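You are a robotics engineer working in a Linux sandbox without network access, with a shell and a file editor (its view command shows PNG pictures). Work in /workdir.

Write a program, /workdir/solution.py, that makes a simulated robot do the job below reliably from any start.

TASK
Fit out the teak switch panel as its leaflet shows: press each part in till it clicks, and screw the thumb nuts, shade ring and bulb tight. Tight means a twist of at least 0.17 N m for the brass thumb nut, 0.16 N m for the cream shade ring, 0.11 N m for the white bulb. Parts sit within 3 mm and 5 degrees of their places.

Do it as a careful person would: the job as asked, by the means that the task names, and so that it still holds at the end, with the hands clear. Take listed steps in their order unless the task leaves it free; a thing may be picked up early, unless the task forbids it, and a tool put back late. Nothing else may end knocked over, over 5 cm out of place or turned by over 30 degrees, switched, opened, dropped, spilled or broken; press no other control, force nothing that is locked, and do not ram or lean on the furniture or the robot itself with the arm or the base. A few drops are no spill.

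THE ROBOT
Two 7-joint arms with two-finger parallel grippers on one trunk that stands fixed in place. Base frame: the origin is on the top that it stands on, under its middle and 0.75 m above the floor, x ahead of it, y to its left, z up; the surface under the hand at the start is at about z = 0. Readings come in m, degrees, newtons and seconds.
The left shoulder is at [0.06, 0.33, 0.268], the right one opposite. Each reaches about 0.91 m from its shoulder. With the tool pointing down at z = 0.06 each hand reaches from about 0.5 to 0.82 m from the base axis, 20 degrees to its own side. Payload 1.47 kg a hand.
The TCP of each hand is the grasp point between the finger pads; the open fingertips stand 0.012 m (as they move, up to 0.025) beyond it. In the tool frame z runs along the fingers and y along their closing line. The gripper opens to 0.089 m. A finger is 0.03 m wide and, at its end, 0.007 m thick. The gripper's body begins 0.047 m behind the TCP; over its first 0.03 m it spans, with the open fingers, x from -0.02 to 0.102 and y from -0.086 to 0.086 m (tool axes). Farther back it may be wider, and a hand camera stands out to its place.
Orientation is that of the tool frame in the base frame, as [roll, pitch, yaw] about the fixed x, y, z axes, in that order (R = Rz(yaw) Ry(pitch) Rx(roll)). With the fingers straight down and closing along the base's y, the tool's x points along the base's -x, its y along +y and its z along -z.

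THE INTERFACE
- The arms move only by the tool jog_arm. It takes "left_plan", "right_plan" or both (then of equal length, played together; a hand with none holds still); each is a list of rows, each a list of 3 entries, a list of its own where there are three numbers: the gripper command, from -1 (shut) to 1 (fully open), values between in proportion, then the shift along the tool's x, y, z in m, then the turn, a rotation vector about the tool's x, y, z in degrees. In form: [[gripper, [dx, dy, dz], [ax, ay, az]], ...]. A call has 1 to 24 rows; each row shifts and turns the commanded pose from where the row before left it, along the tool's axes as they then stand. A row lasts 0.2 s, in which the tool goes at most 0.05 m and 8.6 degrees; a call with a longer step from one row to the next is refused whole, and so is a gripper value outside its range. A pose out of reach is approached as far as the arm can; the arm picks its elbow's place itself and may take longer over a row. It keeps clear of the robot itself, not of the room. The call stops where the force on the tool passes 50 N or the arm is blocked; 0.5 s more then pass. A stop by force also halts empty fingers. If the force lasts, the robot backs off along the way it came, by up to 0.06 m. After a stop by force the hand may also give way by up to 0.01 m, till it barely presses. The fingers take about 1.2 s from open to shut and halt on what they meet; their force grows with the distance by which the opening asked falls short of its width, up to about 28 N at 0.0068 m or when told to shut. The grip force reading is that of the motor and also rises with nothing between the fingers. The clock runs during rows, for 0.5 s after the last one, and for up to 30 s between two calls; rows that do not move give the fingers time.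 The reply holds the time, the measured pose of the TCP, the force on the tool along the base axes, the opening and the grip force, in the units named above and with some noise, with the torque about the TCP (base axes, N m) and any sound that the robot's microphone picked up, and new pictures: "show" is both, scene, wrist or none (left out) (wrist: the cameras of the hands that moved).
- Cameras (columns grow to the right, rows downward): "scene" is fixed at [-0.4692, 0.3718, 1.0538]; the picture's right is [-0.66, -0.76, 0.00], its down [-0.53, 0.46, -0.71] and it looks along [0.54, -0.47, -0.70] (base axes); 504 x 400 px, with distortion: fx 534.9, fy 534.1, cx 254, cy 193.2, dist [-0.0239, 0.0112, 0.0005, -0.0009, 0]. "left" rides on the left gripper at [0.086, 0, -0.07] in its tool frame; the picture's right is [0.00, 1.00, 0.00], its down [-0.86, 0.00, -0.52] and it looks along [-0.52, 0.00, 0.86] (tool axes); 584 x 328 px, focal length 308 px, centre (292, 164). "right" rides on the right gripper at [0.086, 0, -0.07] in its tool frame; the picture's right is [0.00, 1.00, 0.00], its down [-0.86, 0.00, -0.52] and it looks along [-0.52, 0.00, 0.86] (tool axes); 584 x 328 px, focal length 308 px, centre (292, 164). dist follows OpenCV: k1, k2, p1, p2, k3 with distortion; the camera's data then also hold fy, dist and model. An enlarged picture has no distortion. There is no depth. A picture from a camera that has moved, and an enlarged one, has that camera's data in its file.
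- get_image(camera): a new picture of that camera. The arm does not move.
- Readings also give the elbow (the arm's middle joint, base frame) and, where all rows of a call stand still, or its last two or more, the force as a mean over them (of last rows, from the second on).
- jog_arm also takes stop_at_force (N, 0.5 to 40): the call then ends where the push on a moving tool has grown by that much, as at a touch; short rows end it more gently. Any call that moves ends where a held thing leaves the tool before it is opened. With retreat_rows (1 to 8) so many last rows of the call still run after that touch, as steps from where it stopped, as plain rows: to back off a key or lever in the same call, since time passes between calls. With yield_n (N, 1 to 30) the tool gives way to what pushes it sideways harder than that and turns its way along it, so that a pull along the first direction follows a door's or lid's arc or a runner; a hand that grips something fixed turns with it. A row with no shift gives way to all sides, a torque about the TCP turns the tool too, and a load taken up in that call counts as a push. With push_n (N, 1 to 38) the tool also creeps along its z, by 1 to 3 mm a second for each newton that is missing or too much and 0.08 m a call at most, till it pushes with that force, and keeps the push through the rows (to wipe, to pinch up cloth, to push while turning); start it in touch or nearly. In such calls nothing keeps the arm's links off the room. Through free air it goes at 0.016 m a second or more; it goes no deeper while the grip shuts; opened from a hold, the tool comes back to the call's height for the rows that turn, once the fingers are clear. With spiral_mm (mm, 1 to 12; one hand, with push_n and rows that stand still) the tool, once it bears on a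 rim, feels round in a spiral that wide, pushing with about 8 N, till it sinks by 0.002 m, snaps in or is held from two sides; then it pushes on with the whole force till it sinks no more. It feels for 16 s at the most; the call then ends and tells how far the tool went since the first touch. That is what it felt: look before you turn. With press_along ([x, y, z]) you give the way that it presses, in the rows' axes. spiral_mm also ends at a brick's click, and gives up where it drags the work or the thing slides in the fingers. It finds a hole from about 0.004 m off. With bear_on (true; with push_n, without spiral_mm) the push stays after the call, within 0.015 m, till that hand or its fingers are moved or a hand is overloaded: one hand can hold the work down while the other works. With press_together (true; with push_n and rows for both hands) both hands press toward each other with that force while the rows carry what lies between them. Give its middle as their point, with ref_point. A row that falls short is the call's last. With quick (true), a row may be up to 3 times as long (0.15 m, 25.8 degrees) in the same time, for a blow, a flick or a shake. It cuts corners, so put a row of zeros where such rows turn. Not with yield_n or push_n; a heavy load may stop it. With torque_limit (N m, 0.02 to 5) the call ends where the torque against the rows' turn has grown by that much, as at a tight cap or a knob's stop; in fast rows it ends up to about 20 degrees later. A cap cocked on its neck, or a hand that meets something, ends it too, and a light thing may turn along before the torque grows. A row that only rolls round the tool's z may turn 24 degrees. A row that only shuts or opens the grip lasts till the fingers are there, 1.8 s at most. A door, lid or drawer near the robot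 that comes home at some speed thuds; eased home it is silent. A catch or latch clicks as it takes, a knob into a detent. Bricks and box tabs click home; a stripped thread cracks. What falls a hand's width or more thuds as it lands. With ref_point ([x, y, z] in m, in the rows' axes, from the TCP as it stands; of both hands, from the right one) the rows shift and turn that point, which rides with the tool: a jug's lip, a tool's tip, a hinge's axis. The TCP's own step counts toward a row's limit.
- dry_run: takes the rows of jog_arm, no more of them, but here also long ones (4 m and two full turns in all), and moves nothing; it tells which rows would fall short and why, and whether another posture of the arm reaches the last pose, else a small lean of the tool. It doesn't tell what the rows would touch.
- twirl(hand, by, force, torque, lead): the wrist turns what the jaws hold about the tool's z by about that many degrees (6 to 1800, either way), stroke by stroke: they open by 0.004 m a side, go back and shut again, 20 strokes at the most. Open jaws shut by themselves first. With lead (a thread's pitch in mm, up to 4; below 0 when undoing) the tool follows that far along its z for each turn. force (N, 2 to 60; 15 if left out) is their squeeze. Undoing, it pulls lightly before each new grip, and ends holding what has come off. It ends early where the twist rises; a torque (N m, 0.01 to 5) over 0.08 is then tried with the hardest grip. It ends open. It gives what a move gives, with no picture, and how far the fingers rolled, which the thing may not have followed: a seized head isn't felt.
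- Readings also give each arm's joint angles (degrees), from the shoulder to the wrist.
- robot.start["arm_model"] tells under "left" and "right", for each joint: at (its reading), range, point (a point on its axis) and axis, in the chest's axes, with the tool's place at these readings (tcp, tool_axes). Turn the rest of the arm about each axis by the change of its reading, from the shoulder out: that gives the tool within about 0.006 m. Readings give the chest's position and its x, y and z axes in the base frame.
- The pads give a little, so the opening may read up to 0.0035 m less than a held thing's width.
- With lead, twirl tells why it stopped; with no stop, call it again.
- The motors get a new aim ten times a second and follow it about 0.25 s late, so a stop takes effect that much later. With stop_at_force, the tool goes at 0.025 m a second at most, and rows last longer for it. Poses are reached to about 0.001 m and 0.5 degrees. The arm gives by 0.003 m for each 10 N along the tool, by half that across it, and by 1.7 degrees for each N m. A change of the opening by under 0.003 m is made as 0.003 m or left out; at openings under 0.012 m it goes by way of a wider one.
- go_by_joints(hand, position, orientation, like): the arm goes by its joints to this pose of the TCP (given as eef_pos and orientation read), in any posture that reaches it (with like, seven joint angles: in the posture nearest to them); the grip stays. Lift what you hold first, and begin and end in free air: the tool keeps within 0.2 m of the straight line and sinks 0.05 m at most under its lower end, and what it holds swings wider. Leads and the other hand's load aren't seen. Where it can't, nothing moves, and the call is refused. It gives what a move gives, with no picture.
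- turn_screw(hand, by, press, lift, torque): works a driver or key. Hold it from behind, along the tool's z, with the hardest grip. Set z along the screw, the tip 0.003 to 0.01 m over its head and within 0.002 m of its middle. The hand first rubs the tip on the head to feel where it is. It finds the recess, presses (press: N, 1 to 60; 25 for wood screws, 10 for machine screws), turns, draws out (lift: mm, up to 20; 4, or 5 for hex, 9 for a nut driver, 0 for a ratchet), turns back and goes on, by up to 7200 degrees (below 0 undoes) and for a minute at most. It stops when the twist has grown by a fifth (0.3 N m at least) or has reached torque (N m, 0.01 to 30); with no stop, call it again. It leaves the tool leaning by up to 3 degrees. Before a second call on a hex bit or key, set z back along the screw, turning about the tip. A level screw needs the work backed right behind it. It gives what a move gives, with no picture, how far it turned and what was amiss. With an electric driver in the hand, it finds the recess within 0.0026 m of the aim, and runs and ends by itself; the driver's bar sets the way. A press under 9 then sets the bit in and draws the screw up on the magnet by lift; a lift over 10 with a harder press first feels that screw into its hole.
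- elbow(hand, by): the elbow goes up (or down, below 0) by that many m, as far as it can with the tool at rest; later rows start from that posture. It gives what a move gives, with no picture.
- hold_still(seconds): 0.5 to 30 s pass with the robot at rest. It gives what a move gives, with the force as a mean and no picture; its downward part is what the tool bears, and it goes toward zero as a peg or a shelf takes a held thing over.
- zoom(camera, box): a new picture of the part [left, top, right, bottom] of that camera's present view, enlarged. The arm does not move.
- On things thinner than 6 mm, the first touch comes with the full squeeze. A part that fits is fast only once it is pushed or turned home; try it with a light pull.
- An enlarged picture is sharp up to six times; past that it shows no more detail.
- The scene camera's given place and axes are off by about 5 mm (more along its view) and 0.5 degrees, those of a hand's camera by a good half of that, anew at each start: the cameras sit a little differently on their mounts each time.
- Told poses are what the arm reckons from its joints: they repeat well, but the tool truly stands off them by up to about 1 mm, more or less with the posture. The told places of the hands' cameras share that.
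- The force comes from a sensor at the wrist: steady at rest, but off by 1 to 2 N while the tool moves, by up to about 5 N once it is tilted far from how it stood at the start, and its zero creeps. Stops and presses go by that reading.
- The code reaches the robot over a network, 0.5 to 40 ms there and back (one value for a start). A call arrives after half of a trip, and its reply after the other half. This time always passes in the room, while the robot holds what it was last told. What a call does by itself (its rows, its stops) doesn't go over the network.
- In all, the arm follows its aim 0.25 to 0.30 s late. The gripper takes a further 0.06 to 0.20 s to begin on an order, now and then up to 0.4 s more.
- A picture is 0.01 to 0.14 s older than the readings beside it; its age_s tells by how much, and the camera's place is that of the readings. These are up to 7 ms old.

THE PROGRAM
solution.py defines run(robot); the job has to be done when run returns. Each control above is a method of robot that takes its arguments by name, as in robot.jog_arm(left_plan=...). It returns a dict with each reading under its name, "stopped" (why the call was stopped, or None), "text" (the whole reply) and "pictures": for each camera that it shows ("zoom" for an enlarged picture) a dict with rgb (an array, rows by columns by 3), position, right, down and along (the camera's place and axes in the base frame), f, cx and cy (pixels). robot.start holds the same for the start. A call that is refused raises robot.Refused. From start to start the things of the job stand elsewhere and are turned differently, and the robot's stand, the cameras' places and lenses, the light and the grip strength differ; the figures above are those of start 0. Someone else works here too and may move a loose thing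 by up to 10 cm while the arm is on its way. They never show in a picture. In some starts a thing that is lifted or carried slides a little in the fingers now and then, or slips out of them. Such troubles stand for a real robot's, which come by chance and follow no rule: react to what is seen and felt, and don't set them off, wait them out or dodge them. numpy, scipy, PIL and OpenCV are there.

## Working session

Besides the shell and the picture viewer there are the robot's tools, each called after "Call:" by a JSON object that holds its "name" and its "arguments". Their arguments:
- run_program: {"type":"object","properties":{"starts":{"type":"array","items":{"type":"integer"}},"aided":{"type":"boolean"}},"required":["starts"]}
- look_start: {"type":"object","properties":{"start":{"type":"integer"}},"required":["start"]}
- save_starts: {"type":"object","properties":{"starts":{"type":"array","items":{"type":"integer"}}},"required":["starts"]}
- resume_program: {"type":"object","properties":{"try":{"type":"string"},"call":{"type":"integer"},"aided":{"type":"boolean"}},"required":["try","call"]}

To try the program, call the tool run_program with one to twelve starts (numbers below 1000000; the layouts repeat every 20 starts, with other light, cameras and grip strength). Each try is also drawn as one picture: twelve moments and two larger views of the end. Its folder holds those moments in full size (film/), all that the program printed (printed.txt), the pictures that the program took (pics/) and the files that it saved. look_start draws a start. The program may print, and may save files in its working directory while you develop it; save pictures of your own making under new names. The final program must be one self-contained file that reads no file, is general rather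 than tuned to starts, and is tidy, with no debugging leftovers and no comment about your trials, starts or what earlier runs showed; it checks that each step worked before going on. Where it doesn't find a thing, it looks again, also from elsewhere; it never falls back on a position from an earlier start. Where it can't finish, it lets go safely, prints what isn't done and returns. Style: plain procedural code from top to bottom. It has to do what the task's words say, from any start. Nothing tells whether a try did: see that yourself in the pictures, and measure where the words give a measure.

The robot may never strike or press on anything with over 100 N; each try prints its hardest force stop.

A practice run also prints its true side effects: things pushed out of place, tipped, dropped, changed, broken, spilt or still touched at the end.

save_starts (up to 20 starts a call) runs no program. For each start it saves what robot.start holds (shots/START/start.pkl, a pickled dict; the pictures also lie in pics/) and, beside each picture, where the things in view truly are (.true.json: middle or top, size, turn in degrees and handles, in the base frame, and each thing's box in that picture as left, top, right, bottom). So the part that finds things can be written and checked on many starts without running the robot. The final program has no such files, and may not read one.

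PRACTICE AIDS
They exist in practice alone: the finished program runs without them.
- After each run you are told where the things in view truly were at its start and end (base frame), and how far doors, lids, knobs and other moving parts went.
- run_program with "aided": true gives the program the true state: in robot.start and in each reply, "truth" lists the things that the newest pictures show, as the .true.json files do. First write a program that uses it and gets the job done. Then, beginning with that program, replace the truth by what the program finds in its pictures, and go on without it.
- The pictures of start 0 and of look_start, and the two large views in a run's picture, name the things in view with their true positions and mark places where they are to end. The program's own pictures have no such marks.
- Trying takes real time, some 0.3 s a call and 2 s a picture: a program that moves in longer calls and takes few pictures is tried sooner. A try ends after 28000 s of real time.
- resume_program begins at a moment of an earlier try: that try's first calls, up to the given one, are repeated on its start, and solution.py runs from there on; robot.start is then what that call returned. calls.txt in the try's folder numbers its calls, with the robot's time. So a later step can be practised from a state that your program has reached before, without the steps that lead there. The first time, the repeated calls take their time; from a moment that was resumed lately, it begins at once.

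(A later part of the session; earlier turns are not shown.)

```bash
cd /workdir/dev; cat d0.py
```

```text
from v0 import *

# ---------------------------------------------------------------- finding things

PAD = 170
COARSE_HEIGHT = 0.38


def coloured(view, colour):
    if colour not in view:
        view[colour] = (cv2.inRange(view["tints"], *COLOURS[colour]) > 0) & view["open"]
    return view[colour]


def coarse_maps(view, colour):
    """Nine maps (0 to 100, with a blank rim) at the scale of a picture from COARSE_HEIGHT: how clear an edge is across
    each of eight directions, and where the colour lies. Returns them with the factor by which the view was shrunk."""
    factor = min(1.0, view["camera"][2, 3] * 308 / view["f"] / COARSE_HEIGHT)

    def shrunk(layer):
        return cv2.resize(layer.astype(np.float32), None, fx=factor, fy=factor, interpolation=cv2.INTER_AREA)

    def rimmed(layer):
        return np.pad(100 * cv2.GaussianBlur(np.where(shrunk(view["open"]) > 0.9, layer, 0.3), (0, 0), 1), PAD,
                      constant_values=30).astype(np.int16)

    if "edges" not in view:
        dx, dy = (cv2.Sobel(shrunk(view["tones"]), cv2.CV_32F, *order) / 8 for order in ((1, 0), (0, 1)))
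        slopes = [np.sum((dx * np.cos(a) + dy * np.sin(a)) ** 2, 2) for a in np.arange(8) * np.pi / 8]
        view["edges"] = [rimmed(slopes[k] / (slopes[k] + 2 * slopes[k - 4] + 36)) for k in range(8)]
    if ("coarse", colour) not in view:
        view["coarse", colour] = rimmed(shrunk(coloured(view, colour)))
    return view["edges"] + [view["coarse", colour]], factor


def slide_shape(kind, pose, view, span):
    """Slides a shape by up to span pixels to where edges and colour match best. Returns the match and the pose."""
    shape = kind["shape"]
    maps, factor = coarse_maps(view, kind["colour"])
    middle = carried(pose, shape["middle"])
    size = shape["radius"] * scale_at(view, middle)
    points, directions = seen_edges(shape, pose, view, spacing=max(3 / factor, size / 8))
    if len(points) < 8:
        return 0.0, pose
    pixels, across = edge_pixels(view, pose, points[:200], directions[:200])
    ways = np.round(np.arctan2(across[:, 1], across[:, 0]) / (np.pi / 8)).astype(int) % 8
    inner = pixels[::3] + 0.15 * (pixels_of(view, middle) - pixels[::3])
    spots = np.round((np.vstack([pixels, inner]) + 0.5) * factor - 0.5).astype(int) + PAD
    span = int(span * factor)
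    stride = 1 + span // 40
    total = sum(maps[way][v - span:v + span + 1:stride, u - span:u + span + 1:stride]
                for way, (u, v) in zip([*ways, *[8] * len(inner)], spots))
    row, column = np.unravel_index(total.argmax(), total.shape)
    place = places_of(view, pixels_of(view, middle) + (np.array([column, row]) * stride - span) / factor, middle[2])
    return total.max() / len(spots) / 100, shift(*(place - middle)) @ pose


def scale_at(view, place):
    """Pixels to a metre at this place."""
    return view["f"] / max(carried(inverse(view["camera"]), place)[2], 0.01)


def shows(view, thing, margin=0):
    pixel = pixels_of(view, middle_of(thing))
    return in_picture(view, pixel, margin) and view["open"][int(pixel[1]), int(pixel[0])]


def is_deck(thing):
    """Whether parts may lie on this thing; on the board they are looked for only once one has gone astray."""
    return "deck" in KINDS.get(thing["kind"], {}) and ("seat" not in thing or bool(state["lost"]))


def lies_over(thing, place):
    return np.all(np.abs(carried(inverse(thing["pose"]), place)[:2]) < thing["shape"]["high"][:2])


def covered(view, things, margin):
    """Which pixels show the robot or these things; of a thing to stand on, only its holes and what rises from it."""
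    mask = np.zeros(view["open"].shape, np.uint8)
    for thing in things:
        shape = thing["shape"]
        if is_deck(thing):
            holes = {"bodies": [{"points": outline} for outline in shape["marks"]]}
            mask |= grown(silhouette(view, shape, thing["pose"]), 6) & coloured(view, KINDS[thing["kind"]]["colour"])
            mask |= grown(silhouette(view, holes, thing["pose"]), 2) & coloured(view, "dark")
            shape = {"bodies": shape["bodies"][1:]}
        mask |= silhouette(view, shape, thing["pose"])
    return grown(mask, margin) | ~view["open"]


def likeness(thing, views, taken):
    """How well a thing's colour fills its outline in the views and stays within it (0 to 1)."""
    kind = KINDS[thing["kind"]]
    counts = np.zeros(6)
    for view, hidden in zip(views, taken):
        outline = silhouette(view, thing["shape"], thing["pose"])
        left, top, width, height = cv2.boundingRect(outline)
        box = np.s_[max(top - 6, 0):top + height + 6, max(left - 6, 0):left + width + 6]
        outline, free, own = outline[box], ~hidden[box], coloured(view, kind["colour"])[box]
        inner, rim = grown(outline, -1) & free, grown(outline, 5) & ~grown(outline, 1) & free
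        counts += [np.count_nonzero(mask) for mask in (inner, inner & own, rim, rim & own,
                   inner & coloured(view, "blue")[box], inner & ~own & coloured(view, "table")[box])]
    inner, filled, rim, spilt, blue, bare = counts
    dotted = thing["kind"] == "fuse carrier" and thing["pose"][2, 2] > 0.9
    dots = 1 if (blue > 0.015 * inner) == dotted else 0.6
    solid = kind.get("solid", 0.8)
    gaps = 1 - min(1, 2.5 * bare / (inner + 1)) * (solid > 0.65)
    return min(1, filled / (inner + 1) / solid) * (1 - spilt / (rim + 1)) * gaps * dots


def deck_under(place):
    """The height of what there is to stand on at this place."""
    return max((thing["pose"][2, 3] + KINDS[thing["kind"]]["deck"] * MM
                for thing in state["things"] if is_deck(thing) and lies_over(thing, place)), default=0.0)


def guesses_at(name, view, pixel, span):
    """The best matching poses of a kind of thing near a pixel, a few for each way it can lie."""
    shape = KINDS[name]["shape"]
    found = []
    for rest, headings in RESTS[name]:
        height = carried(rest, shape["middle"])[2]
        deck = 0 if "deck" in KINDS[name] else deck_under(places_of(view, pixel, height + 0.01))
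        spot = shift(*places_of(view, pixel, height + deck)[:2], deck)
        slid = sorted((slide_shape(KINDS[name], spot @ turn("z", angle) @ rest, view, span) for angle in headings),
                      key=lambda guess: -guess[0])
        found += slid[:2 if found else 4]
    best = max(match for match, _ in found)
    return [pose for match, pose in found if match > max(0.25, 0.75 * best)]


def rated(name, pose, views, taken, reaches=(3, 2, 1.5, 1)):
    """A thing of this kind fitted to the views from this pose on, with how sure that is."""
    kind = KINDS[name]
    thing = {"kind": name, "shape": kind["shape"], "pose": pose}
    thing["pose"], share, _ = fit_shape(kind["shape"], pose, views, (6, 6, 0, 0, 0, 8), reaches=reaches)
    thing["share"] = share  # DEV
    usual = abs(pose[2, 2] - RESTS[name][0][0][2, 2]) < 0.3 and abs(pose[2, 0]) < 0.5
    thing["sure"] = share * likeness(thing, views, taken) * (1 if usual else 0.85)
    return thing


def blurred(mask, pixels):
    size = 2 * int(1.2 * pixels) + 1
    return cv2.blur(cv2.blur(mask.astype(np.float32), (size, size)), (size, size))


def summit(heights):
    """The pixel with the greatest value, and that value."""
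    _, most, _, pixel = cv2.minMaxLoc(heights)
    return np.array(pixel, float), most


def disc(view, pixel, radius):
    return cv2.circle(np.zeros(view["open"].shape, np.uint8), (int(pixel[0]), int(pixel[1])), int(radius), 1, -1) > 0


def find_flat(name, views):
    """The board, the rack or the strip, from views that look straight down; None if it isn't there."""
    kind = KINDS[name]
    found = []
    for view in views:
        own = [other for other in views if other["hand"] == view["hand"]]
        radius = kind["shape"]["radius"] * view["f"] / view["camera"][2, 3]
        mass = blurred(coloured(view, kind["colour"]), 0.45 * radius)
        for _ in range(2):
            pixel, most = summit(mass)
            mass[disc(view, pixel, 1.2 * radius)] = 0
            pixel = np.clip(pixel, view["centre"] - [150, 20], view["centre"] + [150, 20])
            for pose in guesses_at(name, view, pixel, 150)[:2] if most > 0.3 * kind["solid"] else []:
                found.append(rated(name, pose, own, [~other["open"] for other in own]))
    best = max(found, key=lambda thing: thing["sure"], default=None)
    return best if best and best["sure"] > 0.35 else None


def identify(pixel, views, taken):
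    """What part lies round a pixel of the first view, with the other likely guesses; None if it is like no part."""
    view = views[0]
    scale = scale_at(view, places_of(view, pixel, 0.02))
    guesses = []
    for name in PARTS:
        kind = KINDS[name]
        radius = kind["shape"]["radius"] * scale
        mass = blurred(coloured(view, kind["colour"]) & ~taken[0], 0.45 * radius)
        peak, most = summit(mass * disc(view, pixel, 0.8 * radius))
        for pose in guesses_at(name, view, peak, int(0.9 * radius)) if most > 0.3 * kind.get("solid", 1) else []:
            guess = rated(name, pose, views, taken)
            possible = name in state["lost"] or not lies_over(the("board"), middle_of(guess))
            if possible and silhouette(view, kind["shape"], guess["pose"])[disc(view, pixel, 3)].any():
                guesses.append(guess)
    guesses.sort(key=lambda guess: -guess["sure"])
    if not guesses or guesses[0]["sure"] < 0.25:
        return None
    return dict(guesses[0], guesses=[guess for guess in guesses if guess["sure"] > 0.6 * guesses[0]["sure"]])


def find_parts(views, zone):
    """Adds to the known things the parts that these views from above show in a zone of the table's cells."""
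    taken = [covered(view, state["things"], 3) for view in views]
    left, merits = [], []
    for view, hidden in zip(views, taken):
        rows, columns = np.indices(hidden.shape)
        places = places_of(view, np.dstack([columns, rows]), 0.0)
        cells = (places[..., 1::-1] - CELLS[0, 0, 1::-1]) / CELL
        inside = cv2.remap(zone.astype(np.uint8), cells.astype(np.float32), None, cv2.INTER_NEAREST) > 0
        left.append(np.any([coloured(view, KINDS[name]["colour"]) for name in PARTS], 0) & inside & ~hidden)
        room = cv2.distanceTransform(np.pad(view["open"], 1).astype(np.uint8), cv2.DIST_L2, 3)[1:-1, 1:-1]
        steep = view["camera"][2, 3] / np.linalg.norm(places - view["camera"][:3, 3], axis=2)
        merits.append((np.minimum(room + 10, 45) * steep).astype(np.float32))
    for _ in range(120):
        masses = [blurred(mask, 0.005 * view["f"] / view["camera"][2, 3]) for view, mask in zip(views, left)]
        peaks = [summit(np.where(mass > 0.5, mass * merit, 0)) for mass, merit in zip(masses, merits)]
        first = int(np.argmax([most for _, most in peaks]))
        pixel, most = peaks[first]
        if most == 0:
            break
        place = places_of(views[first], pixel, 0.015)
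        own = [first] + [k for k, view in enumerate(views) if k != first and view["hand"] == views[first]["hand"]
                         and in_picture(view, pixels_of(view, place))]
        thing = identify(pixel, [views[k] for k in own], [taken[k] for k in own])
        log("SPOT", place, thing and (thing["kind"], round(thing["sure"], 2)))  # DEV
        if thing and all(np.linalg.norm(middle_of(thing) - middle_of(other)) > 0.017 for other in loose_parts()):
            state["things"].append(thing)
        for k, view in enumerate(views):
            left[k] &= ~disc(view, pixels_of(view, place), 0.012 * scale_at(view, place))
            if thing:
                outline = silhouette(view, thing["shape"], thing["pose"])
                left[k] &= ~grown(outline, 4)
                taken[k] |= grown(outline, 1)


# ---------------------------------------------------------------- a map of the table

CELL = 0.003
CELLS = np.stack(np.meshgrid(np.arange(-0.03, 0.66, CELL), np.arange(-1.1, 0.8, CELL), [0.0], indexing="ij"), -1)[:, :, 0]


def from_above(view, mask):
    """A mask of a view, laid on the cells of the table's plane."""
    return cv2.remap(mask.astype(np.uint8), pixels_of(view, CELLS).astype(np.float32), None, cv2.INTER_NEAREST) > 0


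def seen_as(colour, views):
    return np.any([from_above(view, coloured(view, colour)) for view in views], 0)


def patches(mask, least):
    """The cell places of each connected patch of at least that area (m2)."""
    _, labels = cv2.connectedComponents(mask.astype(np.uint8))
    return [CELLS[labels == k] for k in np.flatnonzero(np.bincount(labels.ravel()) * CELL ** 2 > least) if k > 0]


def clutter(points, name):
    return {"kind": name, "shape": make_shape([points]), "pose": np.eye(4)}


def table_top(bare):
    """The cells that belong to the table: it ends to the right where no more wood is seen."""
    wooden = np.convolve(bare.mean(0) > 0.2, np.ones(25), "same") > 24.5
    return np.broadcast_to(np.arange(len(wooden)) >= wooden.argmax() - 12, bare.shape)


def find_stands(sheets):
    """The leaflets on their sloping stands: wide white patches that rise from the far side of the table."""
    stands = []
    for places in patches(grown(grown(sheets & (CELLS[..., 0] > 0.35), 2), -2), 0.006):
        rows, counts = np.unique(places[:, 0], return_counts=True)
        front = rows[np.argmax(counts > 0.5 * np.percentile(counts, 70))] - CELL
        low, high = places[places[:, 0] > front + 0.12, 1].min(initial=9), places[places[:, 0] > front + 0.12, 1].max(initial=-9)
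        if high - low > 0.03:
            stands.append(clutter(np.array([[front + x, y, z] for y in (low, high)
                                            for x, z in ((0, 0), (0, 0.01), (0.145, 0.26), (0.25, 0))]), "stand"))
    return stands


def footprint(thing):
    """The table's cells under a thing."""
    corners = (carried(thing["pose"], thing["shape"]["points"])[:, 1::-1] - CELLS[0, 0, 1::-1]) / CELL
    return cv2.fillConvexPoly(np.zeros(CELLS.shape[:2], np.uint8), cv2.convexHull(corners.round().astype(np.int32)), 1) > 0


def near_cells(place, radius):
    return np.linalg.norm(CELLS[..., :2] - place[:2], axis=2) < radius


def free_spots(thing, towards):
    """Places on bare table, well apart, where a part could be set down, each with a cost."""
    free = state["bare"] & state["top"] & (CELLS[..., 0] > 0.1) & (CELLS[..., 0] < 0.56)
    free = grown(grown(free, 1), -1)
    for other in state["things"]:
        free &= ~footprint(other) if other is not thing else True
    room = cv2.distanceTransform(np.pad(free, 1).astype(np.uint8), cv2.DIST_L2, 3)[1:-1, 1:-1] * CELL
    room -= thing["shape"]["radius"]
    awkward = np.min([np.abs(np.linalg.norm(CELLS[..., :2] - SHOULDER[hand][:2], axis=2) - 0.36) for hand in HANDS], 0)
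    cost = 3 * np.exp(-room / 0.025) + (awkward / 0.15) ** 2 + 2 * np.linalg.norm(CELLS[..., :2] - towards[:2], axis=2)
    cost[(room < 0.008) | near_cells(middle_of(thing), 0.03)] = np.inf
    spots = []
    while len(spots) < 12 and np.isfinite(cost.min()):
        cell = np.unravel_index(cost.argmin(), cost.shape)
        spots.append((CELLS[cell], cost[cell]))
        cost[near_cells(CELLS[cell], 0.08)] = np.inf
    return spots
```

```bash
cd /workdir/dev; sed -n 1,330p c0.py
```

```text
from p0 import *

# ---------------------------------------------------------------- keeping clear


def box_points(low, high, spacing):
    """Points (m) over the surface of a box that is given in mm."""
    axes = [np.linspace(a, b, int(np.ceil(abs(b - a) / spacing)) + 1) for a, b in zip(low, high)]
    grid = np.stack(np.meshgrid(*axes), -1).reshape(-1, 3)
    return grid[np.any((grid == low) | (grid == high), 1)] * MM


def gripper_boxes(opening, width):
    """Boxes (mm, tool frame) of one finger and its links, at this opening round a thing of this width."""
    inner, tip = opening / MM / 2, tip_reach(width) / MM
    return [((-16, inner, tip - 10), (16, inner + 7, tip)), ((-16, inner, tip - 43), (16, inner + 13, tip - 10)),
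            ((-17, inner, tip - 62), (17, inner + 20, tip - 43)), ((-19, 20, -80), (19, min(inner + 51, 87), tip - 62))]


GRIPPER_BULK = np.vstack([box_points((-27, -53, -80), (27, 53, -45), 14), box_points((-55, -45, -130), (40, 45, -80), 16),
                          box_points((68, -16, -105), (111, 16, -68), 11), box_points((-40, -40, -250), (40, 40, -130), 20)])
COLUMN = make_shape([turned([(63, 0), (63, 10)]), turned([(50, 10), (50, 150), (70, 200), (70, 330)])])
MAST = make_shape([turned([(48, 0), (48, 70)]), turned([(22, 70), (22, 900)])])
# What the first look round doesn't cover may hold a wall (ahead), or other work and its leaflet (to the left).
UNSEEN = [(make_shape([block(200, 3000, 0, 1000)]), shift(0.76)), (make_shape([block(700, 500, 0, 160)]), shift(0.35, 0.97)),
          (make_shape([np.vstack([oblong(250, 600, 0), oblong(100, 600, 270, x=75)])]), shift(0.6, 0.89))]


@functools.lru_cache(maxsize=None)
def gripper_points(opening, width):
    """Points over the fingers, and over the rest of the gripper."""
    boxes = gripper_boxes(opening, width)
    fingers = np.vstack([box_points(low, high, 4.5) for low, high in boxes[:2]])
    links = np.vstack([box_points(low, high, 10) for low, high in boxes[2:]])
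    return np.vstack([fingers, fingers * [1, -1, 1]]), np.vstack([links, links * [1, -1, 1], GRIPPER_BULK])


def finger_shape(gap):
    """Both fingers as they stand in the hand's own pictures."""
    outline = [(gap / MM / 2 + y, tip_reach(gap) / MM + z) for y, z in ((0, 0), (7, 0), (0, -62), (21, -62))]
    return dict(make_shape([np.array([[x, side * y, z] for x in (-16, 16) for y, z in outline]) * MM
                            for side in (1, -1)]), halo=MM)


def trunk():
    return [(MAST, np.eye(4))] + [(COLUMN, shift(*SHOULDER[hand][:2])) for hand in HANDS]


def clearance(points, obstacles, enough):
    """The least distance from the points to the obstacles, up to enough; below 0 inside one."""
    least, low, high = enough, points.min(0), points.max(0)
    for shape, pose in obstacles:
        middle = carried(pose, shape["middle"])
        if np.linalg.norm(middle - np.clip(middle, low, high)) > shape["radius"] + max(least, 0):
            continue
        local = carried(inverse(pose), points)
        local = local[np.all((local > shape["low"] - least) & (local < shape["high"] + least), 1)]
        for body in shape["bodies"] if len(local) else []:
            least = min(least, (local @ body["planes"][:, :3].T + body["planes"][:, 3]).max(1).min())
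    return least


def surroundings(*without):
    """Shapes and poses of all that is known to stand on the table, and of the unseen room round it."""
    return trunk() + UNSEEN + [(thing["shape"], thing["pose"]) for thing in state["things"]
                                   if not any(thing is other for other in without)]


def middle_of(thing):
    return carried(thing["pose"], thing["shape"]["middle"])


def the(name):
    return next((thing for thing in state["things"] if thing["kind"] == name), None)


def loose_parts():
    return [thing for thing in state["things"] if thing["kind"] in PARTS and "seat" not in thing]


def forget(things):
    state["things"] = [thing for thing in state["things"] if not any(thing is other for other in things)]


def skin(shape):
    """Points over a shape, close enough together to tell its distance from other things."""
    if "skin" not in shape:
        runs = [np.linspace(start, end, 2 + int(np.linalg.norm(end - start) / 0.008)) for start, end in shape["edges"][:, :2]]
        shape["skin"] = np.unique(np.vstack(runs).round(3), axis=0)
    return shape["skin"]


def gap_between(one, other, enough=0.05):
    return min(clearance(carried(a["pose"], skin(a["shape"])), [(b["shape"], b["pose"])], enough)
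               for a, b in ((one, other), (other, one)))


def berth(hand, tool, opening):
    """By how much a hand stays outside what the robot keeps free round the columns, their feet and the waiting arm's
    shoulder. Each ball on the gripper has its least distance from the cores of these."""
    half = opening / MM / 2
    balls = [(x, side * (half + 3), 18, 74) for x in (-8, 8) for side in (1, -1)]
    balls += [(0, side * (half / 2 + 51), -46, 73) for side in (1, -1)]
    balls = np.array(balls + [(0, 0, -79, 114), (0, 0, -114, 123), (0, 0, -200, 116), (88, 0, -78, 85)]) * MM
    cores = [[(x - back, y, 0), (x + front, y, height)] for x, y, _ in SHOULDER.values()
             for back, front, height in ((0, 0, 0.31), (0.037, 0.017, 0.068))]
    boss = SHOULDER[other_hand(hand)] * [1, 1.11, 1] + [0.045, 0, 0]
    cores = np.array(cores + [[boss - 0.08 * UP, boss]])
    places = carried(tool, balls[:, :3])[:, None]
    return (np.linalg.norm(places - np.clip(places, cores[:, 0], cores[:, 1]), axis=2) - balls[:, 3:]).min()


def crowding(hand, tool, opening, width, obstacles):
    """The cost of standing at this pose, the fingers opened round a thing of some width: 0 with room all round,
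    infinite where something would be hit or where the robot keeps its hands from itself."""
    spare = berth(hand, tool, opening)
    posture = easiest_posture(hand, tool) if spare > -0.002 else None
    if posture is None:
        return np.inf
    fingers, bulk = (carried(tool, points) for points in gripper_points(opening, width))
    arm = forearm(posture)
    near = clearance(fingers, obstacles, 0.008)
    far = min(clearance(bulk, obstacles, 0.04), bulk[:, 2].min(), arm[:, 2].min() - 0.06,
              clearance(arm, obstacles[3:], 0.1) - 0.06, np.linalg.norm(arm[:, :2], axis=1).min() - 0.06)
    if near < 0.0008 or fingers[:, 2].min() < 0.001 or far < 0.004:
        return np.inf
    behind = max(0, 0.02 - posture["wrist"][0]) * (abs(posture["wrist"][1]) < SHOULDER["left"][1])
    return 4 * np.exp(-near / 0.0015) + 3 * np.exp(-far / 0.012) + 5 * np.exp(-spare / 0.007) + 60 * behind


def other_hand(hand):
    return HANDS[hand == "left"]


def hand_points(opening, held=None):
    """Points over the gripper and the part that it holds."""
    points = list(gripper_points(round(opening, 3), round(opening, 3)))
    return np.vstack(points + ([carried(inverse(held["hold"]), skin(held["thing"]["shape"]))] if held else []))


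def own_points(hand):
    """Points over a gripper as it is told to stand, and over what it holds."""
    opening = (state["grip"][hand] + 1) / 2 * WIDEST if state["grip"][hand] > -1 else finger_gap(hand)
    return hand_points(opening, state["held"] if state["held"] and state["held"]["hand"] == hand else None)


def keeps_clear(clouds, obstacles, least, most):
    """Whether points that move from cloud to cloud keep a margin from the table and the obstacles. The margin grows
    from the least, or what there is at the start, to the most with the way from either end."""
    def room(cloud):
        return min(clearance(cloud, obstacles, most), cloud[:, 2].min())

    ends = [(clouds[0], min(least, room(clouds[0]) - 0.001)), (clouds[-1], least)]
    return all(room(cloud) >= min(most, *(base + 0.3 * np.abs(cloud - end)[:, :2].max() for end, base in ends))
               for cloud in clouds[::-1])


def line_clear(start, goal, points):
    clouds = [carried(pose, points) for pose in poses_between(start, [start, goal], 0.02, 8)]
    return keeps_clear(clouds, surroundings(), 0.001, 0.015)


def swing_clear(hand, first, last, points):
    """Whether the arm keeps clear, and near enough to the straight way, as its joints go evenly between two postures."""
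    count = 3 + int(np.abs(last["joints"] - first["joints"]).max() / 4)
    stages = [posture_of(hand, joints) for joints in np.linspace(first["joints"], last["joints"], count)]
    places = np.array([stage["tool"][:3, 3] for stage in stages])
    straight = np.linspace(places[0], places[-1], 40)
    stray = np.linalg.norm(places[:, None] - straight, axis=2).min(1).max()
    return (stray < 0.18 and places[:, 2].min() > straight[:, 2].min() - 0.04
            and keeps_clear([forearm(stage) for stage in stages], surroundings()[3:], 0.065, 0.085)
            and keeps_clear([carried(stage["tool"], points) for stage in stages], surroundings(), 0.008, 0.03))


# ---------------------------------------------------------------- getting about

CRUISE = (0.15, 0.21, 0.28, 0.35)


def bearing_of(hand, pose):
    return heading(pose[:3, 3] - SHOULDER[hand])


def station(hand, bearing, radius=0.32, height=0.36):
    """The posture with the tool straight down at a place in free air, given from the shoulder's column."""
    return easiest_posture(hand, shift(*SHOULDER[hand][:2], height) @ turn("z", bearing) @ shift(radius) @ turn("x", 180))


def poses_over(hand, pose, height):
    """Poses so much higher: straight up, back along the fingers, and up and away from either column or toward its own."""
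    own, other = (height / 2 * turn("z", bearing_of(side, pose))[:3, 0] for side in (hand, other_hand(hand)))
    return [raised(pose, height), pose @ shift(z=-height)] + [shift(*way) @ raised(pose, height) for way in (own, other, -own)]


def rise(hand, height):
    goals = poses_over(hand, state["aim"][hand], height)
    return jog(hand, [next((goal for goal in goals if in_reach(hand, [goal])), goals[0])])


def by_joints(hand, posture):
    """Takes the arm to a posture. Tells whether it got there."""
    tool = posture["tool"]
    try:
        reply = call("go_by_joints", hand=hand, position=tool[:3, 3].tolist(), like=posture["joints"].tolist(),
                     orientation=Rotation.from_matrix(tool[:3, :3]).as_euler("xyz", degrees=True).tolist())
    except state["robot"].Refused as e:
        log("JOINTS REFUSED", str(e)[:200])  # DEV
        return False
    if np.abs(joint_angles(hand) - posture["joints"]).max() > 12: log("JOINTS OFF", (joint_angles(hand) - posture["joints"]).round())  # DEV
    if reply["stopped"]:
        raise Setback("the arm was stopped on its way")
    if apart(tool, tool_pose(hand))[0] < 0.002:
        state["aim"][hand] = tool
    return True


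def go_straight(hand, goal, after, points):
    """Takes the tool straight to a pose if the way is open and it can go on from there. Tells whether it did."""
    if not line_clear(state["aim"][hand], goal, points) or not in_reach(hand, [goal, *after]):
        return False
    there = jog(hand, [goal])
    if state["reading"]["stopped"]:
        raise Setback("the arm was stopped on its way")
    return there


def lookout(hand, bearing):
    """A high station near this bearing with nothing else near."""
    side = 1 if hand == "left" else -1
    return station(hand, side * np.clip(side * bearing, -50, 80))


def straighten(hand):
    """Draws a hand that stands high in to a lookout and lets the arm take its easiest posture there."""
    start = state["aim"][hand]
    rest = lookout(hand, bearing_of(hand, start))
    drawn_in = shift(*(rest["tool"] - start)[:3, 3]) @ start
    if line_clear(start, drawn_in, own_points(hand)):
        jog(hand, [drawn_in])
    if tool_pose(hand)[2, 3] > 0.28:
        by_joints(hand, rest)


def swings(hand, there, height, points):
    """Yields lists of postures by which the arm can swing to stand over a posture, at about this height."""
    now, goal, gap = posture_of(hand, joint_angles(hand)), there["tool"], finger_gap(hand)
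    bearings = np.linspace(bearing_of(hand, now["tool"]), bearing_of(hand, goal), 3)
    routes = [[], [lookout(hand, bearings[1])], [station(hand, bearing, 0.16) for bearing in bearings]]
    for pose in poses_over(hand, goal, height - goal[2, 3]) if goal[2, 3] < height - 0.01 else [goal]:
        over = easiest_posture(hand, pose, there)
        spare = [berth(hand, step, gap) for step in poses_between(goal, [goal, pose], 0.02, 8)]
        if (over and np.abs(over["joints"] - there["joints"]).max() < 100 and min(spare) > min(0.003, spare[0] - 0.001)
                and line_clear(pose, goal, points)):
            for vias in routes if height > CRUISE[0] else [[]]:
                rolls = np.linspace(now["joints"][6], over["joints"][6], len(vias) + 2)[1:]
                stops = [posture_of(hand, np.r_[via["joints"][:6], roll]) for via, roll in zip(vias, rolls)] + [over]
                if all(swing_clear(hand, first, last, points) for first, last in zip([now] + stops, stops)):
                    yield stops


def swing_over(hand, there, points, lowest):
    """Rises no higher than need be and swings the arm to stand over a posture. Returns the posture reached, or None."""
    for height in [height for height in CRUISE if height >= lowest]:
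        if tool_pose(hand)[2, 3] < height - 0.01:
            rise(hand, height - tool_pose(hand)[2, 3])
        for stops in itertools.islice(swings(hand, there, height, points), 3):
            if by_joints(hand, stops[0]):
                if all(by_joints(hand, stop) for stop in stops[1:]):
                    return stops[-1]
                break
    return None


def travel(hand, goal, after=(), lowest=0.0):
    """Takes the tool, and what it holds, over all that stands on the table to a pose in free air from which it can go
    on through some more poses. Tells whether it got there."""
    points = own_points(hand)
    there = easiest_posture(hand, goal, easiest_posture(hand, after[0]) if after else None)
    if not there:
        return False
    if np.abs(there["joints"] - joint_angles(hand)).max() < 30 and go_straight(hand, goal, after, points):
        return True
    over = swing_over(hand, there, points, lowest)
    if not over:
        log("TRAVEL no swing")  # DEV
        straighten(hand)
        over = swing_over(hand, there, points, lowest)
    if not over or go_straight(hand, goal, after, points):
        return bool(over)
    log("TRAVEL no descent")  # DEV
    return (over["tool"] is not goal and swing_clear(hand, over, there, points) and by_joints(hand, there)
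            and go_straight(hand, goal, after, points))


def reach(hand, goal, after=()):
    if not travel(hand, goal, after):
        raise Setback("there is no way for the arm")


# An arm that waits stands out on its own side, where it leaves the most room for the other; it comes and goes by its gate.
GATE = {"left": station("left", 80), "right": station("right", -80)}
PARKING = {"left": station("left", 130, 0.52, 0.3), "right": station("right", -130, 0.52, 0.3)}


def is_parked(hand):
    return apart(PARKING[hand]["tool"], tool_pose(hand))[0] < 0.02


def park(hand):
    if not is_parked(hand):
        reach(hand, GATE[hand]["tool"])
        by_joints(hand, PARKING[hand])


def use(hand):
    """Gets one hand ready for work, with the other out of its way."""
    park(other_hand(hand))
    state["busy"] = hand
    if is_parked(hand):
        by_joints(hand, GATE[hand])


# ---------------------------------------------------------------- choosing a grasp

LEANS = (0, -12, 12, -22, 22, -32, 32, -40, 40, -45, 45, -50, 50, -55, 55)
BACK = 0.075
STROKE = 90
GENTLE, STEEP = 25, 56
STRAIGHT_DOWN = -31
```

```bash
cd /workdir/dev; sed -n 330,560p c0.py
```

```text
def cheapest_first(entries, *tests):
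    """Yields the entries, cheapest first. Each test adds to an entry's cost, and is only made when it matters."""
    queue = [(entry["cost"], number, 0, entry) for number, entry in enumerate(entries)]
    heapq.heapify(queue)
    while queue:
        cost, number, done, entry = heapq.heappop(queue)
        if done == len(tests):
            yield dict(entry, cost=cost)
        else:
            cost += tests[done](entry)
            if np.isfinite(cost):
                heapq.heappush(queue, (cost, number, done + 1, entry))


def remembering(function):
    """A function of a hand, a pose and some sizes that works each answer out only once."""
    answers = {}

    def answer(hand, pose, *sizes):
        key = (hand, (pose.round(4) + 0.0).tobytes(), *sizes)
        if key not in answers:
            answers[key] = function(hand, pose, *sizes)
        return answers[key]
    return answer


posture_at = remembering(easiest_posture)


def strain_at(hand, *tools):
    """The greatest strain at some poses; infinite if one is out of reach or the wrist must unwind between them."""
    postures = [posture_at(hand, tool) for tool in tools]
    if not all(postures) or np.ptp([posture["joints"][6] for posture in postures]) > 150:
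        return np.inf
    return max(posture["strain"] for posture in postures)


def finger_place(grip, lean, poses):
    """The tool's pose in a part's frame that lays the pads best on a grip's faces, clear of the table at all poses."""
    across = np.array([np.cos(np.radians(lean)), -np.sin(np.radians(lean))])
    ahead = np.array([across[1], -across[0]])
    face = np.stack(np.meshgrid(np.linspace(-1, 1, 7) * grip["half"] + grip["middle"],
                                np.linspace(grip["low"], grip["high"], 9)), -1).reshape(-1, 2)
    centre = face.mean(0)
    tips = centre + np.stack(np.meshgrid(np.arange(-20, 20.1, 2), np.arange(-20, 20.1, 1)), -1).reshape(-1, 2)
    for side in (-16, 16):
        if grip["cost"] or across[0] > 0.5:
            tips = tips[(tips + side * across)[:, 1] >= grip["deepest"]]
        for pose in poses:
            up = (pose @ grip["frame"])[2]
            tips = tips[(tips + side * across) @ up[[0, 2]] + up[3] / MM - abs(up[1]) * (grip["width"] / 2 + 12) >= 2.5]
    offsets = face[None] - tips[:, None]
    touched = (np.abs(offsets @ across) < 15) & (offsets @ ahead < -1) & (offsets @ ahead > -34)
    if not touched.any():
        return None, np.inf
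    aside = np.abs(touched @ face[:, 0] / np.maximum(touched.sum(1), 1) - grip["middle"])
    cost = 0.12 / (touched.mean(1) + 0.01) + aside / 15 + np.linalg.norm(tips - 13 * ahead - centre, axis=1) / 40
    along, height = tips[cost.argmin()] * MM
    tool = shift(along, 0, height) @ turn("y", lean) @ turn("x", 180) @ shift(z=-tip_reach(grip["width"] * MM))
    return grip["frame"] @ tool, cost.min() + grip["cost"]


def slant(tool):
    return np.degrees(np.arccos(np.clip(-tool[2, 2], -1, 1)))


def askew_pose(pose, degrees):
    """A pose turned about the upright through its own place."""
    return shift(*pose[:3, 3]) @ turn("z", degrees) @ shift(*-pose[:3, 3]) @ pose


def pick_pose(pose, grasp):
    return askew_pose(pose, grasp["askew"]) @ grasp["hold"]


def grasps(name, pose, landing, hands, steepest=STEEP, makeshift=False):
    """Ways to hold a part that lies at this pose, so that it can also be set down as landing shows. Makeshift ways hold
    it by one end, or come askew and turn it as the fingers shut."""
    kind = KINDS[name]
    floors = {0.0} | {other["pose"][2, 3] + KINDS[other["kind"]]["deck"] * MM for other in state["things"]
                      if "deck" in KINDS.get(other["kind"], {}) and other["kind"] != name
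                      and clearance(carried(pose, kind["shape"]["points"]), [(other["shape"], other["pose"])], 1) < 0.02}
    ends = [dict(grip, half=5, middle=side * grip["half"], cost=grip["cost"] + 1.5)
            for grip in kind["grips"] for side in (1, -1) if makeshift and grip["half"] >= 15]
    found = []
    for grip, bearing in itertools.product(kind["grips"] + ends, range(0, 1 if kind["turns"] else 180, 30)):
        grip = dict(grip, frame=turn("z", bearing) @ grip["frame"])
        up, up_later = (pose @ grip["frame"])[2], (landing @ grip["frame"])[2]
        if max(abs(up[1]), abs(up_later[1])) > 0.45:
            continue
        askews = (0, -15, 15, -30, 30) if makeshift and min(2 * grip["half"], 30) >= grip["width"] else [0]
        for lean, floor in itertools.product(np.degrees(np.arctan2(up_later[0], up_later[2])) + LEANS, floors):
            axes = grip["frame"] @ turn("y", lean) @ turn("x", 180)
            if slant(pose @ axes) > STEEP or slant(landing @ axes) > steepest:
                continue
            held, cost = finger_place(grip, lean, [raised(pose, -floor), landing])
            cost += (slant(landing @ axes) / 30) ** 2 + (slant(pose @ axes) / 60) ** 2
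            for hand, roll, askew in itertools.product(hands, (0, 180), askews) if np.isfinite(cost) else []:
                hold = held @ turn("z", roll)
                flat_sight = (slant(landing @ hold @ turn("y", STRAIGHT_DOWN)) / 62) ** 4
                found.append({"hand": hand, "hold": hold, "width": grip["width"] * MM, "askew": askew,
                              "cost": cost + flat_sight + abs(askew) / 8 + 0.4 * (hand != state["busy"])})
    return found


def picking(pose, obstacles):
    """Two tests for grasps of a part at this pose: the arm's strain, and the room for the opened fingers."""
    @remembering
    def room(hand, tool, width, span):
        cost, opening = min((crowding(hand, tool, span + spare, width, obstacles) + 0.003 / spare, span + spare)
                            for spare in (0.016, 0.011, 0.007))
        if np.isfinite(cost):
            cost += crowding(hand, tool @ shift(z=-BACK), opening, width, obstacles) / 2
        return cost, opening

    def roomy(grasp):
        span = round(grasp["width"] + 0.04 * abs(np.sin(np.radians(grasp["askew"]))), 4)
        cost, grasp["opening"] = room(grasp["hand"], pick_pose(pose, grasp), grasp["width"], span)
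        return cost
    return (lambda grasp: 0.6 * strain_at(grasp["hand"], pick_pose(pose, grasp))), roomy


def placing(obstacles):
    """Two tests for grasps with a goal: the arm's strain there, and the room for the fingers to let go. An arm that is
    folded up can't press."""
    room = remembering(lambda hand, tool, width: crowding(hand, tool, width + 0.008, width, obstacles))

    def tools(plan):
        return [plan["goal"] @ plan["hold"] @ turn("z", roll) for roll in plan.get("rolls", [0])]

    def strain(plan):
        posture = posture_at(plan["hand"], tools(plan)[0])
        folded = np.exp(-max(posture["slack"], 0) / 0.005) if posture and plan.get("seating") else 0
        return strain_at(plan["hand"], *tools(plan)) + 6 * folded
    return strain, lambda plan: max(room(plan["hand"], tool, plan["width"]) for tool in tools(plan))


def alike_turns(name):
    """The turns about its own z after which a part looks the same."""
    return [turn("z", angle) for angle in np.arange(0, 360, 360 / (KINDS[name]["turns"] or 12))]


def upright_step(hand, seat):
    """The least step that brings a seat to where a hand works upright with ease: its arm neither folded up nor stretched
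    out, and well off the other arm's column."""
    place = seat[:3, 3]
    for side, nearest, farthest in ((hand, 0.208, 0.695), (other_hand(hand), 0.175, np.inf)):
        line = (place - SHOULDER[side]) * [1, 1, 0]
        place = place + line * (np.clip(np.linalg.norm(line), nearest, farthest) / np.linalg.norm(line) - 1)
    return place - seat[:3, 3]


def screwing_hands(seat, slack):
    return [hand for hand in state["calibrated"] if np.linalg.norm(upright_step(hand, seat)) < slack]


def seat_grasps(name, pose, seat, steepest=GENTLE):
    """Each grasp of a part at this pose with each way to turn it into its seat."""
    hands, rolls = state["calibrated"], [0]
    if "thread" in KINDS[name]:
        hands, rolls, steepest = screwing_hands(seat, 0.014), [0, STROKE / 2, STROKE], 1
    return [dict(grasp, goal=seat @ alike, seating=True, rolls=rolls)
            for grasp in grasps(name, pose, seat, hands, STEEP if "plug" in KINDS[name] else steepest)
            for alike in alike_turns(name)]


def direct_plans(thing, seat, steepest, unheeded=()):
    """Ways to take a part straight to its seat, best first."""
    reach, room = picking(thing["pose"], surroundings(*unheeded))
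    reach_later, room_later = placing(surroundings(thing, *unheeded))
    yield from cheapest_first(seat_grasps(thing["kind"], thing["pose"], seat, steepest), reach, reach_later, room, room_later)


def best_of_each_hand(entries, count, *tests):
    return [entry for hand in HANDS for entry in
            itertools.islice(cheapest_first([entry for entry in entries if entry["hand"] == hand], *tests), count)]


def resting_poses(name):
    """One pose for each side that a part can lie on; a plug doesn't stand on its pins."""
    poses = [rest @ alike for rest, _ in RESTS[name] for alike in alike_turns(name)
             if rest[2, 2] < 0.9 or "plug" not in KINDS[name]]
    return list({(pose[2, :3].round(2) + 0.0).tobytes(): pose for pose in reversed(poses)}.values())


def landings(thing):
    """The ways to set a part down on the table: as it lies, or nearer to upright."""
    poses = resting_poses(thing["kind"])
    same = max(poses, key=lambda pose: pose[2, :3] @ thing["pose"][2, :3])
    return [same] + [pose for pose in poses if pose[2, 2] > same[2, 2] + 0.4]


def ferry_plans(thing, seat, spots, unheeded=()):
    """Ways to set a part down on a free spot from where it can go to its seat (or anywhere, with no seat), best first."""
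    name, others = thing["kind"], surroundings(thing, *unheeded)
    plans = []
    for landing in landings(thing) if spots else []:
        choices = grasps(name, thing["pose"], landing, HANDS, makeshift=True)
        picks = best_of_each_hand(choices, 8, *picking(thing["pose"], surroundings(*unheeded)))
        onward = None if seat is None else best_of_each_hand(seat_grasps(name, landing, seat), 6, *placing(others))
        for (spot, cost), angle in itertools.product(spots if onward != [] else [], range(0, 360, 30)):
            goal = shift(*spot) @ turn("z", angle) @ landing
            plans += [dict(pick, goal=goal, onward=onward, seating=False, cost=pick["cost"] + cost - 4 * landing[2, 2]
                           + min((later["cost"] for later in onward or []), default=0)) for pick in picks]
    ways_on = {}

    def way_on(plan):
        key = plan["goal"].tobytes()
        if plan["onward"] and key not in ways_on:
            best = next(cheapest_first(plan["onward"], *picking(plan["goal"], others)), {"cost": np.inf})
            ways_on[key] = best["cost"] - min(later["cost"] for later in plan["onward"])
        return ways_on.get(key, 0)
    yield from cheapest_first(plans, *placing(others), way_on)
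```

```bash
cd /workdir; grep -H "leant on" runs/03[4-9]*/log.txt runs/04*/log.txt | sed -E 's/ +t([0-9]+) (\S+) (\S) .*(the (left|right) [a-z ]+ leant on something, up to [0-9]+ N).*/ t\1 \2 \3 \4/' | cut -c1-200 | head -30; echo; grep -c SETTLE runs/04[34]*/log.txt | tr '\n' ' '; echo; grep -h SETTLE runs/04[234]*/log.txt | awk '{print ($2>0.005)?"big":"small"}' | sort | uniq -c;  grep -H "approached as far" runs/04[1234]*/log.txt | sed -E 's/ +t([0-9]+) (\S+) (\S) .*(approached as far.*)/ t\1 \2 \3 \4/' | cut -c1-230 | head -40
```

```text
runs/042_start102/log.txt: t1089 jog l the right upper arm leant on something, up to 6 N
runs/042_start102/log.txt: t1091 jog l the right upper arm leant on something, up to 6 N
runs/042_start102/log.txt: t1092 jog l the right upper arm leant on something, up to 6 N
runs/042_start102/log.txt: t1093 jog l the right upper arm leant on something, up to 12 N
runs/042_start102/log.txt: t1095 go_ l the right upper arm leant on something, up to 24 N
runs/042_start107/log.txt: t1288 jog l the right upper arm leant on something, up to 5 N
runs/042_start107/log.txt: t1289 jog l the right upper arm leant on something, up to 4 N
runs/042_start107/log.txt: t1290 jog l the right upper arm leant on something, up to 6 N
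runs/042_start107/log.txt: t1293 go_ l the right upper arm leant on something, up to 10 N
runs/043_start127/log.txt: t1088 jog l the right upper arm leant on something, up to 4 N
runs/043_start127/log.txt: t1090 go_ l the right upper arm leant on something, up to 8 N
runs/044_start146/log.txt: t1083 jog l the right upper arm leant on something, up to 14 N
runs/044_start146/log.txt: t1084 jog l the right upper arm leant on something, up to 14 N
runs/044_start146/log.txt: t1085 jog l the right upper arm leant on something, up to 20 N
runs/044_start146/log.txt: t1086 jog l the right upper arm leant on something, up to 20 N
runs/044_start146/log.txt: t1086 jog l the right upper arm leant on something, up to 29 N
runs/044_start146/log.txt: t1088 jog l the right upper arm leant on something, up to 27 N
runs/044_start148/log.txt: t2096 jog r the right wrist leant on something, up to 4 N
runs/044_start156/log.txt: t1212 jog l the right upper arm leant on something, up to 13 N
runs/044_start156/log.txt: t1213 jog l the right upper arm leant on something, up to 12 N
runs/044_start156/log.txt: t1215 jog l the right upper arm leant on something, up to 52 N
runs/044_start156/log.txt: t1218 go_ l the right upper arm leant on something, up to 9 N

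runs/043_start120/log.txt:8 runs/043_start124/log.txt:17 runs/043_start125/log.txt:17 runs/043_start126/log.txt:19 runs/043_start127/log.txt:17 runs/043_start130/log.txt:16 runs/043_start134/log.txt:16 runs/043_start135/log.txt:15 runs/043_start137/log.txt:19 runs/043_start139/log.txt:16 runs/044_start120/log.txt:16 runs/044_start141/log.txt:17 runs/044_start142/log.txt:16 runs/044_start143/log.txt:17 runs/044_start146/log.txt:19 runs/044_start148/log.txt:17 runs/044_start149/log.txt:17 runs/044_start151/log.txt:18 runs/044_start152/log.txt:17 runs/044_start153/log.txt:18 runs/044_start156/log.txt:19 runs/044_start158/log.txt:25 
    474 big
     76 small
runs/041_start11/log.txt: t893 jog r approached as far as the arm can: row 10 (row 10: the arm would meet the robot's body; short by 0.0 m and 0.0 degrees)", 'the right tool went since the first touch: [-0.0056, -0.0003, -0.0058]'
runs/041_start19/log.txt: t369 jog r approached as far as the arm can: row 1 (row 1: the arm would meet the robot's body; short by 0.0 m and 0.0 degrees)"]
runs/041_start19/log.txt: t370 jog r approached as far as the arm can: row 1 (row 1: the arm would meet the robot's body; short by 0.0 m and 0.0 degrees)"]
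runs/041_start19/log.txt: t371 jog r approached as far as the arm can: row 1 (row 1: the arm would meet the robot's body; short by 0.0 m and 0.0 degrees)"]
runs/041_start19/log.txt: t371 jog r approached as far as the arm can: row 1 (row 1: the arm would meet the robot's body; short by 0.0 m and 0.0 degrees)"]
runs/042_start105/log.txt: t389 jog l approached as far as the arm can: row 1 (row 1: the arm would meet the other arm; short by 0.02 m and 0.0 degrees)']
runs/042_start105/log.txt: t1696 jog r approached as far as the arm can: row 1 (row 1: joint 4 at its end (1 is at the shoulder); short by 0.0 m and 0.0 degrees)']
runs/042_start105/log.txt: t1697 jog r approached as far as the arm can: row 1 (row 1: joint 4 at its end (1 is at the shoulder); short by 0.0 m and 0.0 degrees)']
runs/042_start105/log.txt: t1698 jog r approached as far as the arm can: row 1 (row 1: joint 4 at its end (1 is at the shoulder); short by 0.0 m and 0.0 degrees)']
runs/042_start105/log.txt: t1699 jog r approached as far as the arm can: row 1 (row 1: joint 4 at its end (1 is at the shoulder); short by 0.0 m and 0.0 degrees)']
runs/042_start107/log.txt: t1698 jog r approached as far as the arm can: row 1 (row 1: the arm would meet the robot's body; short by 0.0 m and 0.0 degrees)"]
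runs/042_start107/log.txt: t1698 jog r approached as far as the arm can: row 1 (row 1: the arm would meet the robot's body; short by 0.0 m and 0.0 degrees)"]
runs/042_start107/log.txt: t1699 jog r approached as far as the arm can: row 1 (row 1: the arm would meet the robot's body; short by 0.0 m and 0.0 degrees)"]
runs/042_start107/log.txt: t1700 jog r approached as far as the arm can: row 1 (row 1: the arm would meet the robot's body; short by 0.0 m and 0.0 degrees)"]
runs/042_start107/log.txt: t1701 jog r approached as far as the arm can: row 1 (row 1: the arm would meet the robot's body; short by 0.0 m and 0.0 degrees)"]
runs/043_start125/log.txt: t326 jog l approached as far as the arm can: row 1 (row 1: the arm would meet the other arm; short by 0.021 m and 0.0 degrees)']
runs/043_start137/log.txt: t321 jog l approached as far as the arm can: row 1 (row 1: the arm would meet the other arm; short by 0.026 m and 0.0 degrees)']
runs/044_start156/log.txt: t1212 jog l approached as far as the arm can: row 2 (row 2: the arm would meet the other arm; short by 0.014 m and 0.0 degrees)', 'the right upper arm leant on something, up to 13 N']
runs/044_start158/log.txt: t1258 jog l approached as far as the arm can: row 1 (row 1: the arm would meet the robot's body; short by 0.031 m and 0.0 degrees)"]
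runs/044_start158/log.txt: t1277 jog l approached as far as the arm can: row 1 (row 1: the arm would meet the robot's body; short by 0.028 m and 0.0 degrees)"]
```

```bash
cd /workdir; grep -n -E "SETBACK|=====|PRESSED|SEEN|LOW|SPIRAL|LAID|HELD cover|LINE|PLAN cover|SHOT" runs/044_start143/log.txt | awk '/cover strip.*\(-30/{f=1} f||/PRESSED|SEEN|=====/' | cut -c1-170 | head -90
```

```text
214:===== ('red module', (-117, -45, 15)) 109 25
255:PRESSED [ 0.263  1.388 -1.342] 1
264:SEEN red module [(0.9, 0.67), (1.4, 0.66), (1.7, 0.67), (13.4, 0.38)]
265:===== ('white module', (-88, -45, 15)) 174 29
306:PRESSED [0.147 0.247 0.197] 1
315:SEEN white module [(1.2, 0.81), (1.4, 0.8), (1.7, 0.8), (11.3, 0.57)]
316:===== ('white module', (-59, -45, 15)) 216 32
362:PRESSED [0.458 0.057 0.578] 1
371:SEEN white module [(-0.5, 0.79), (-0.2, 0.8), (3.4, 0.63), (9.2, 0.45)]
372:===== ('brown module', (-30, -45, 15)) 275 37
419:PRESSED [ 0.186 -0.72   2.441] 1
428:SEEN brown module [(2.5, 0.62), (3.9, 0.62), (4.1, 0.61), (8.7, 0.33)]
429:===== ('white module', (-1, -45, 15)) 326 41
472:PRESSED [ 0.454 -0.532  0.342] 1
481:SEEN white module [(0.7, 0.81), (4.1, 0.6), (4.3, 0.6), (10.5, 0.33)]
482:===== ('brown module', (28, -45, 15)) 373 45
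522:PRESSED [ 0.312 -0.255  0.593] 1
531:SEEN brown module [(0.2, 0.68), (0.3, 0.7), (4.5, 0.41), (10.5, 0.32)]
532:===== ('bell module', (57, -45, 15)) 417 49
571:PRESSED [ 0.095  0.754 -0.668] 1
580:SEEN bell module [(-0.0, 0.77), (0.2, 0.76), (7.1, 0.35), (11.6, 0.35)]
581:===== ('cover strip', (-30, -45, 46)) 460 53
586:SHOT 51
590:SHOT 52
599:SHOT 53
609:SHOT 54
619:SHOT 55
624:PLAN cover strip right seat True c3.6 w54 o70 s12/12 a0 [ 0.419 -0.43   0.005] [ 0.233 -0.418  0.046]
626:SHOT 56
636:SHOT 57
637:HELD cover strip [ 0.7  -0.09  0.35] [ 0.   0.3 -0. ] 0.9 1
639:LINE [ -0.136  -0.694 -23.056] 0.37
642:SHOT 58
643:HELD cover strip [ 0.02  0.02 -0.03] [-0.  0. -0.] 0.9 1
645:LINE [0.549 0.22  0.012] 0.38
649:LOW [0.651 0.28  7.688]
651:SPIRAL [ 0.551 -1.82   7.388]
658:SHOT 59
659:HELD cover strip [-0.09 -0.04 -0.27] [ 0.  -3.4  0. ] 0.86 1
661:LINE [  0.293  -2.156 -23.435] 3.46
664:SHOT 60
665:HELD cover strip [-0.01  0.02 -0.05] [-0.   0.1  0. ] 0.89 1
667:LINE [ 0.81   0.617 -0.075] 0.35
671:LOW [0.59  0.483 7.775]
673:SPIRAL [2.49  0.983 7.175]
680:SHOT 61
681:HELD cover strip [-0.13  0.01 -0.29] [ 0.  -3.6 -0. ] 0.83 1
683:LINE [ -0.201  -1.871 -23.698] 3.44
686:SHOT 62
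687:HELD cover strip [ 0.07  0.02 -0.2 ] [-0.  -0.1  0. ] 0.84 1
689:LINE [ 0.253  0.01  -0.021] 0.13
693:LOW [ 1.247 -0.21   7.821]
695:SPIRAL [ 1.147 -2.21   7.521]
700:SETBACK cover strip the cover strip doesn't go in
709:SHOT 63
714:PLAN cover strip right seat True c2.6 w54 o70 s12/12 a0 [ 0.233 -0.421  0.059] [ 0.233 -0.419  0.046]
716:SHOT 64
724:SHOT 65
725:HELD cover strip [ 2.11 -0.46 -0.34] [-0.   3.6 -0. ] 0.73 1
727:LINE [ -1.3    -1.124 -22.801] 3.91
730:SHOT 66
731:HELD cover strip [-0.    0.    0.01] [0.  0.1 0. ] 0.76 1
733:LINE [ 0.824 -0.051 -0.192] 0.11
737:LOW [ 0.876 -0.749  7.192]
739:SPIRAL [2.776 0.651 6.892]
746:SHOT 67
747:HELD cover strip [ 0.12  0.22 -0.48] [0.  3.8 0. ] 0.73 1
749:LINE [ -0.962  -1.665 -23.944] 3.77
752:SHOT 68
753:HELD cover strip [-0.02  0.04  0.02] [ 0.  0. -0.] 0.78 1
755:LINE [ 0.278 -1.109  0.263] 0.53
760:LOW [ 0.922 -0.191  7.137]
762:SPIRAL [ 1.122 -1.791  7.037]
769:SHOT 69
770:HELD cover strip [-0.07  0.08 -0.53] [0. 4. 0.] 0.77 1
772:LINE [ -1.474  -2.39  -23.178] 3.98
775:SHOT 70
776:HELD cover strip [0.01 0.01 0.01] [-0.  0. -0.] 0.77 1
778:LINE [ 1.037 -0.127 -0.263] 0.34
782:LOW [ 0.963 -0.873  7.463]
784:SPIRAL [2.863 1.027 6.763]
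789:SETBACK cover strip the cover strip doesn't go in
799:SHOT 71
804:PLAN cover strip right seat True c3.0 w54 o70 s12/12 a0 [ 0.234 -0.423  0.058] [ 0.231 -0.422  0.046]
806:SHOT 72
814:SHOT 73
815:HELD cover strip [ 2.66 -0.23 -1.76] [-0.   3.5 -0. ] 0.66 1
817:LINE [ -1.162   0.76  -25.755] 3.53
820:SHOT 74
821:HELD cover strip [ 0.01  0.02 -0.02] [-0.  0.  0.] 0.67 1
```

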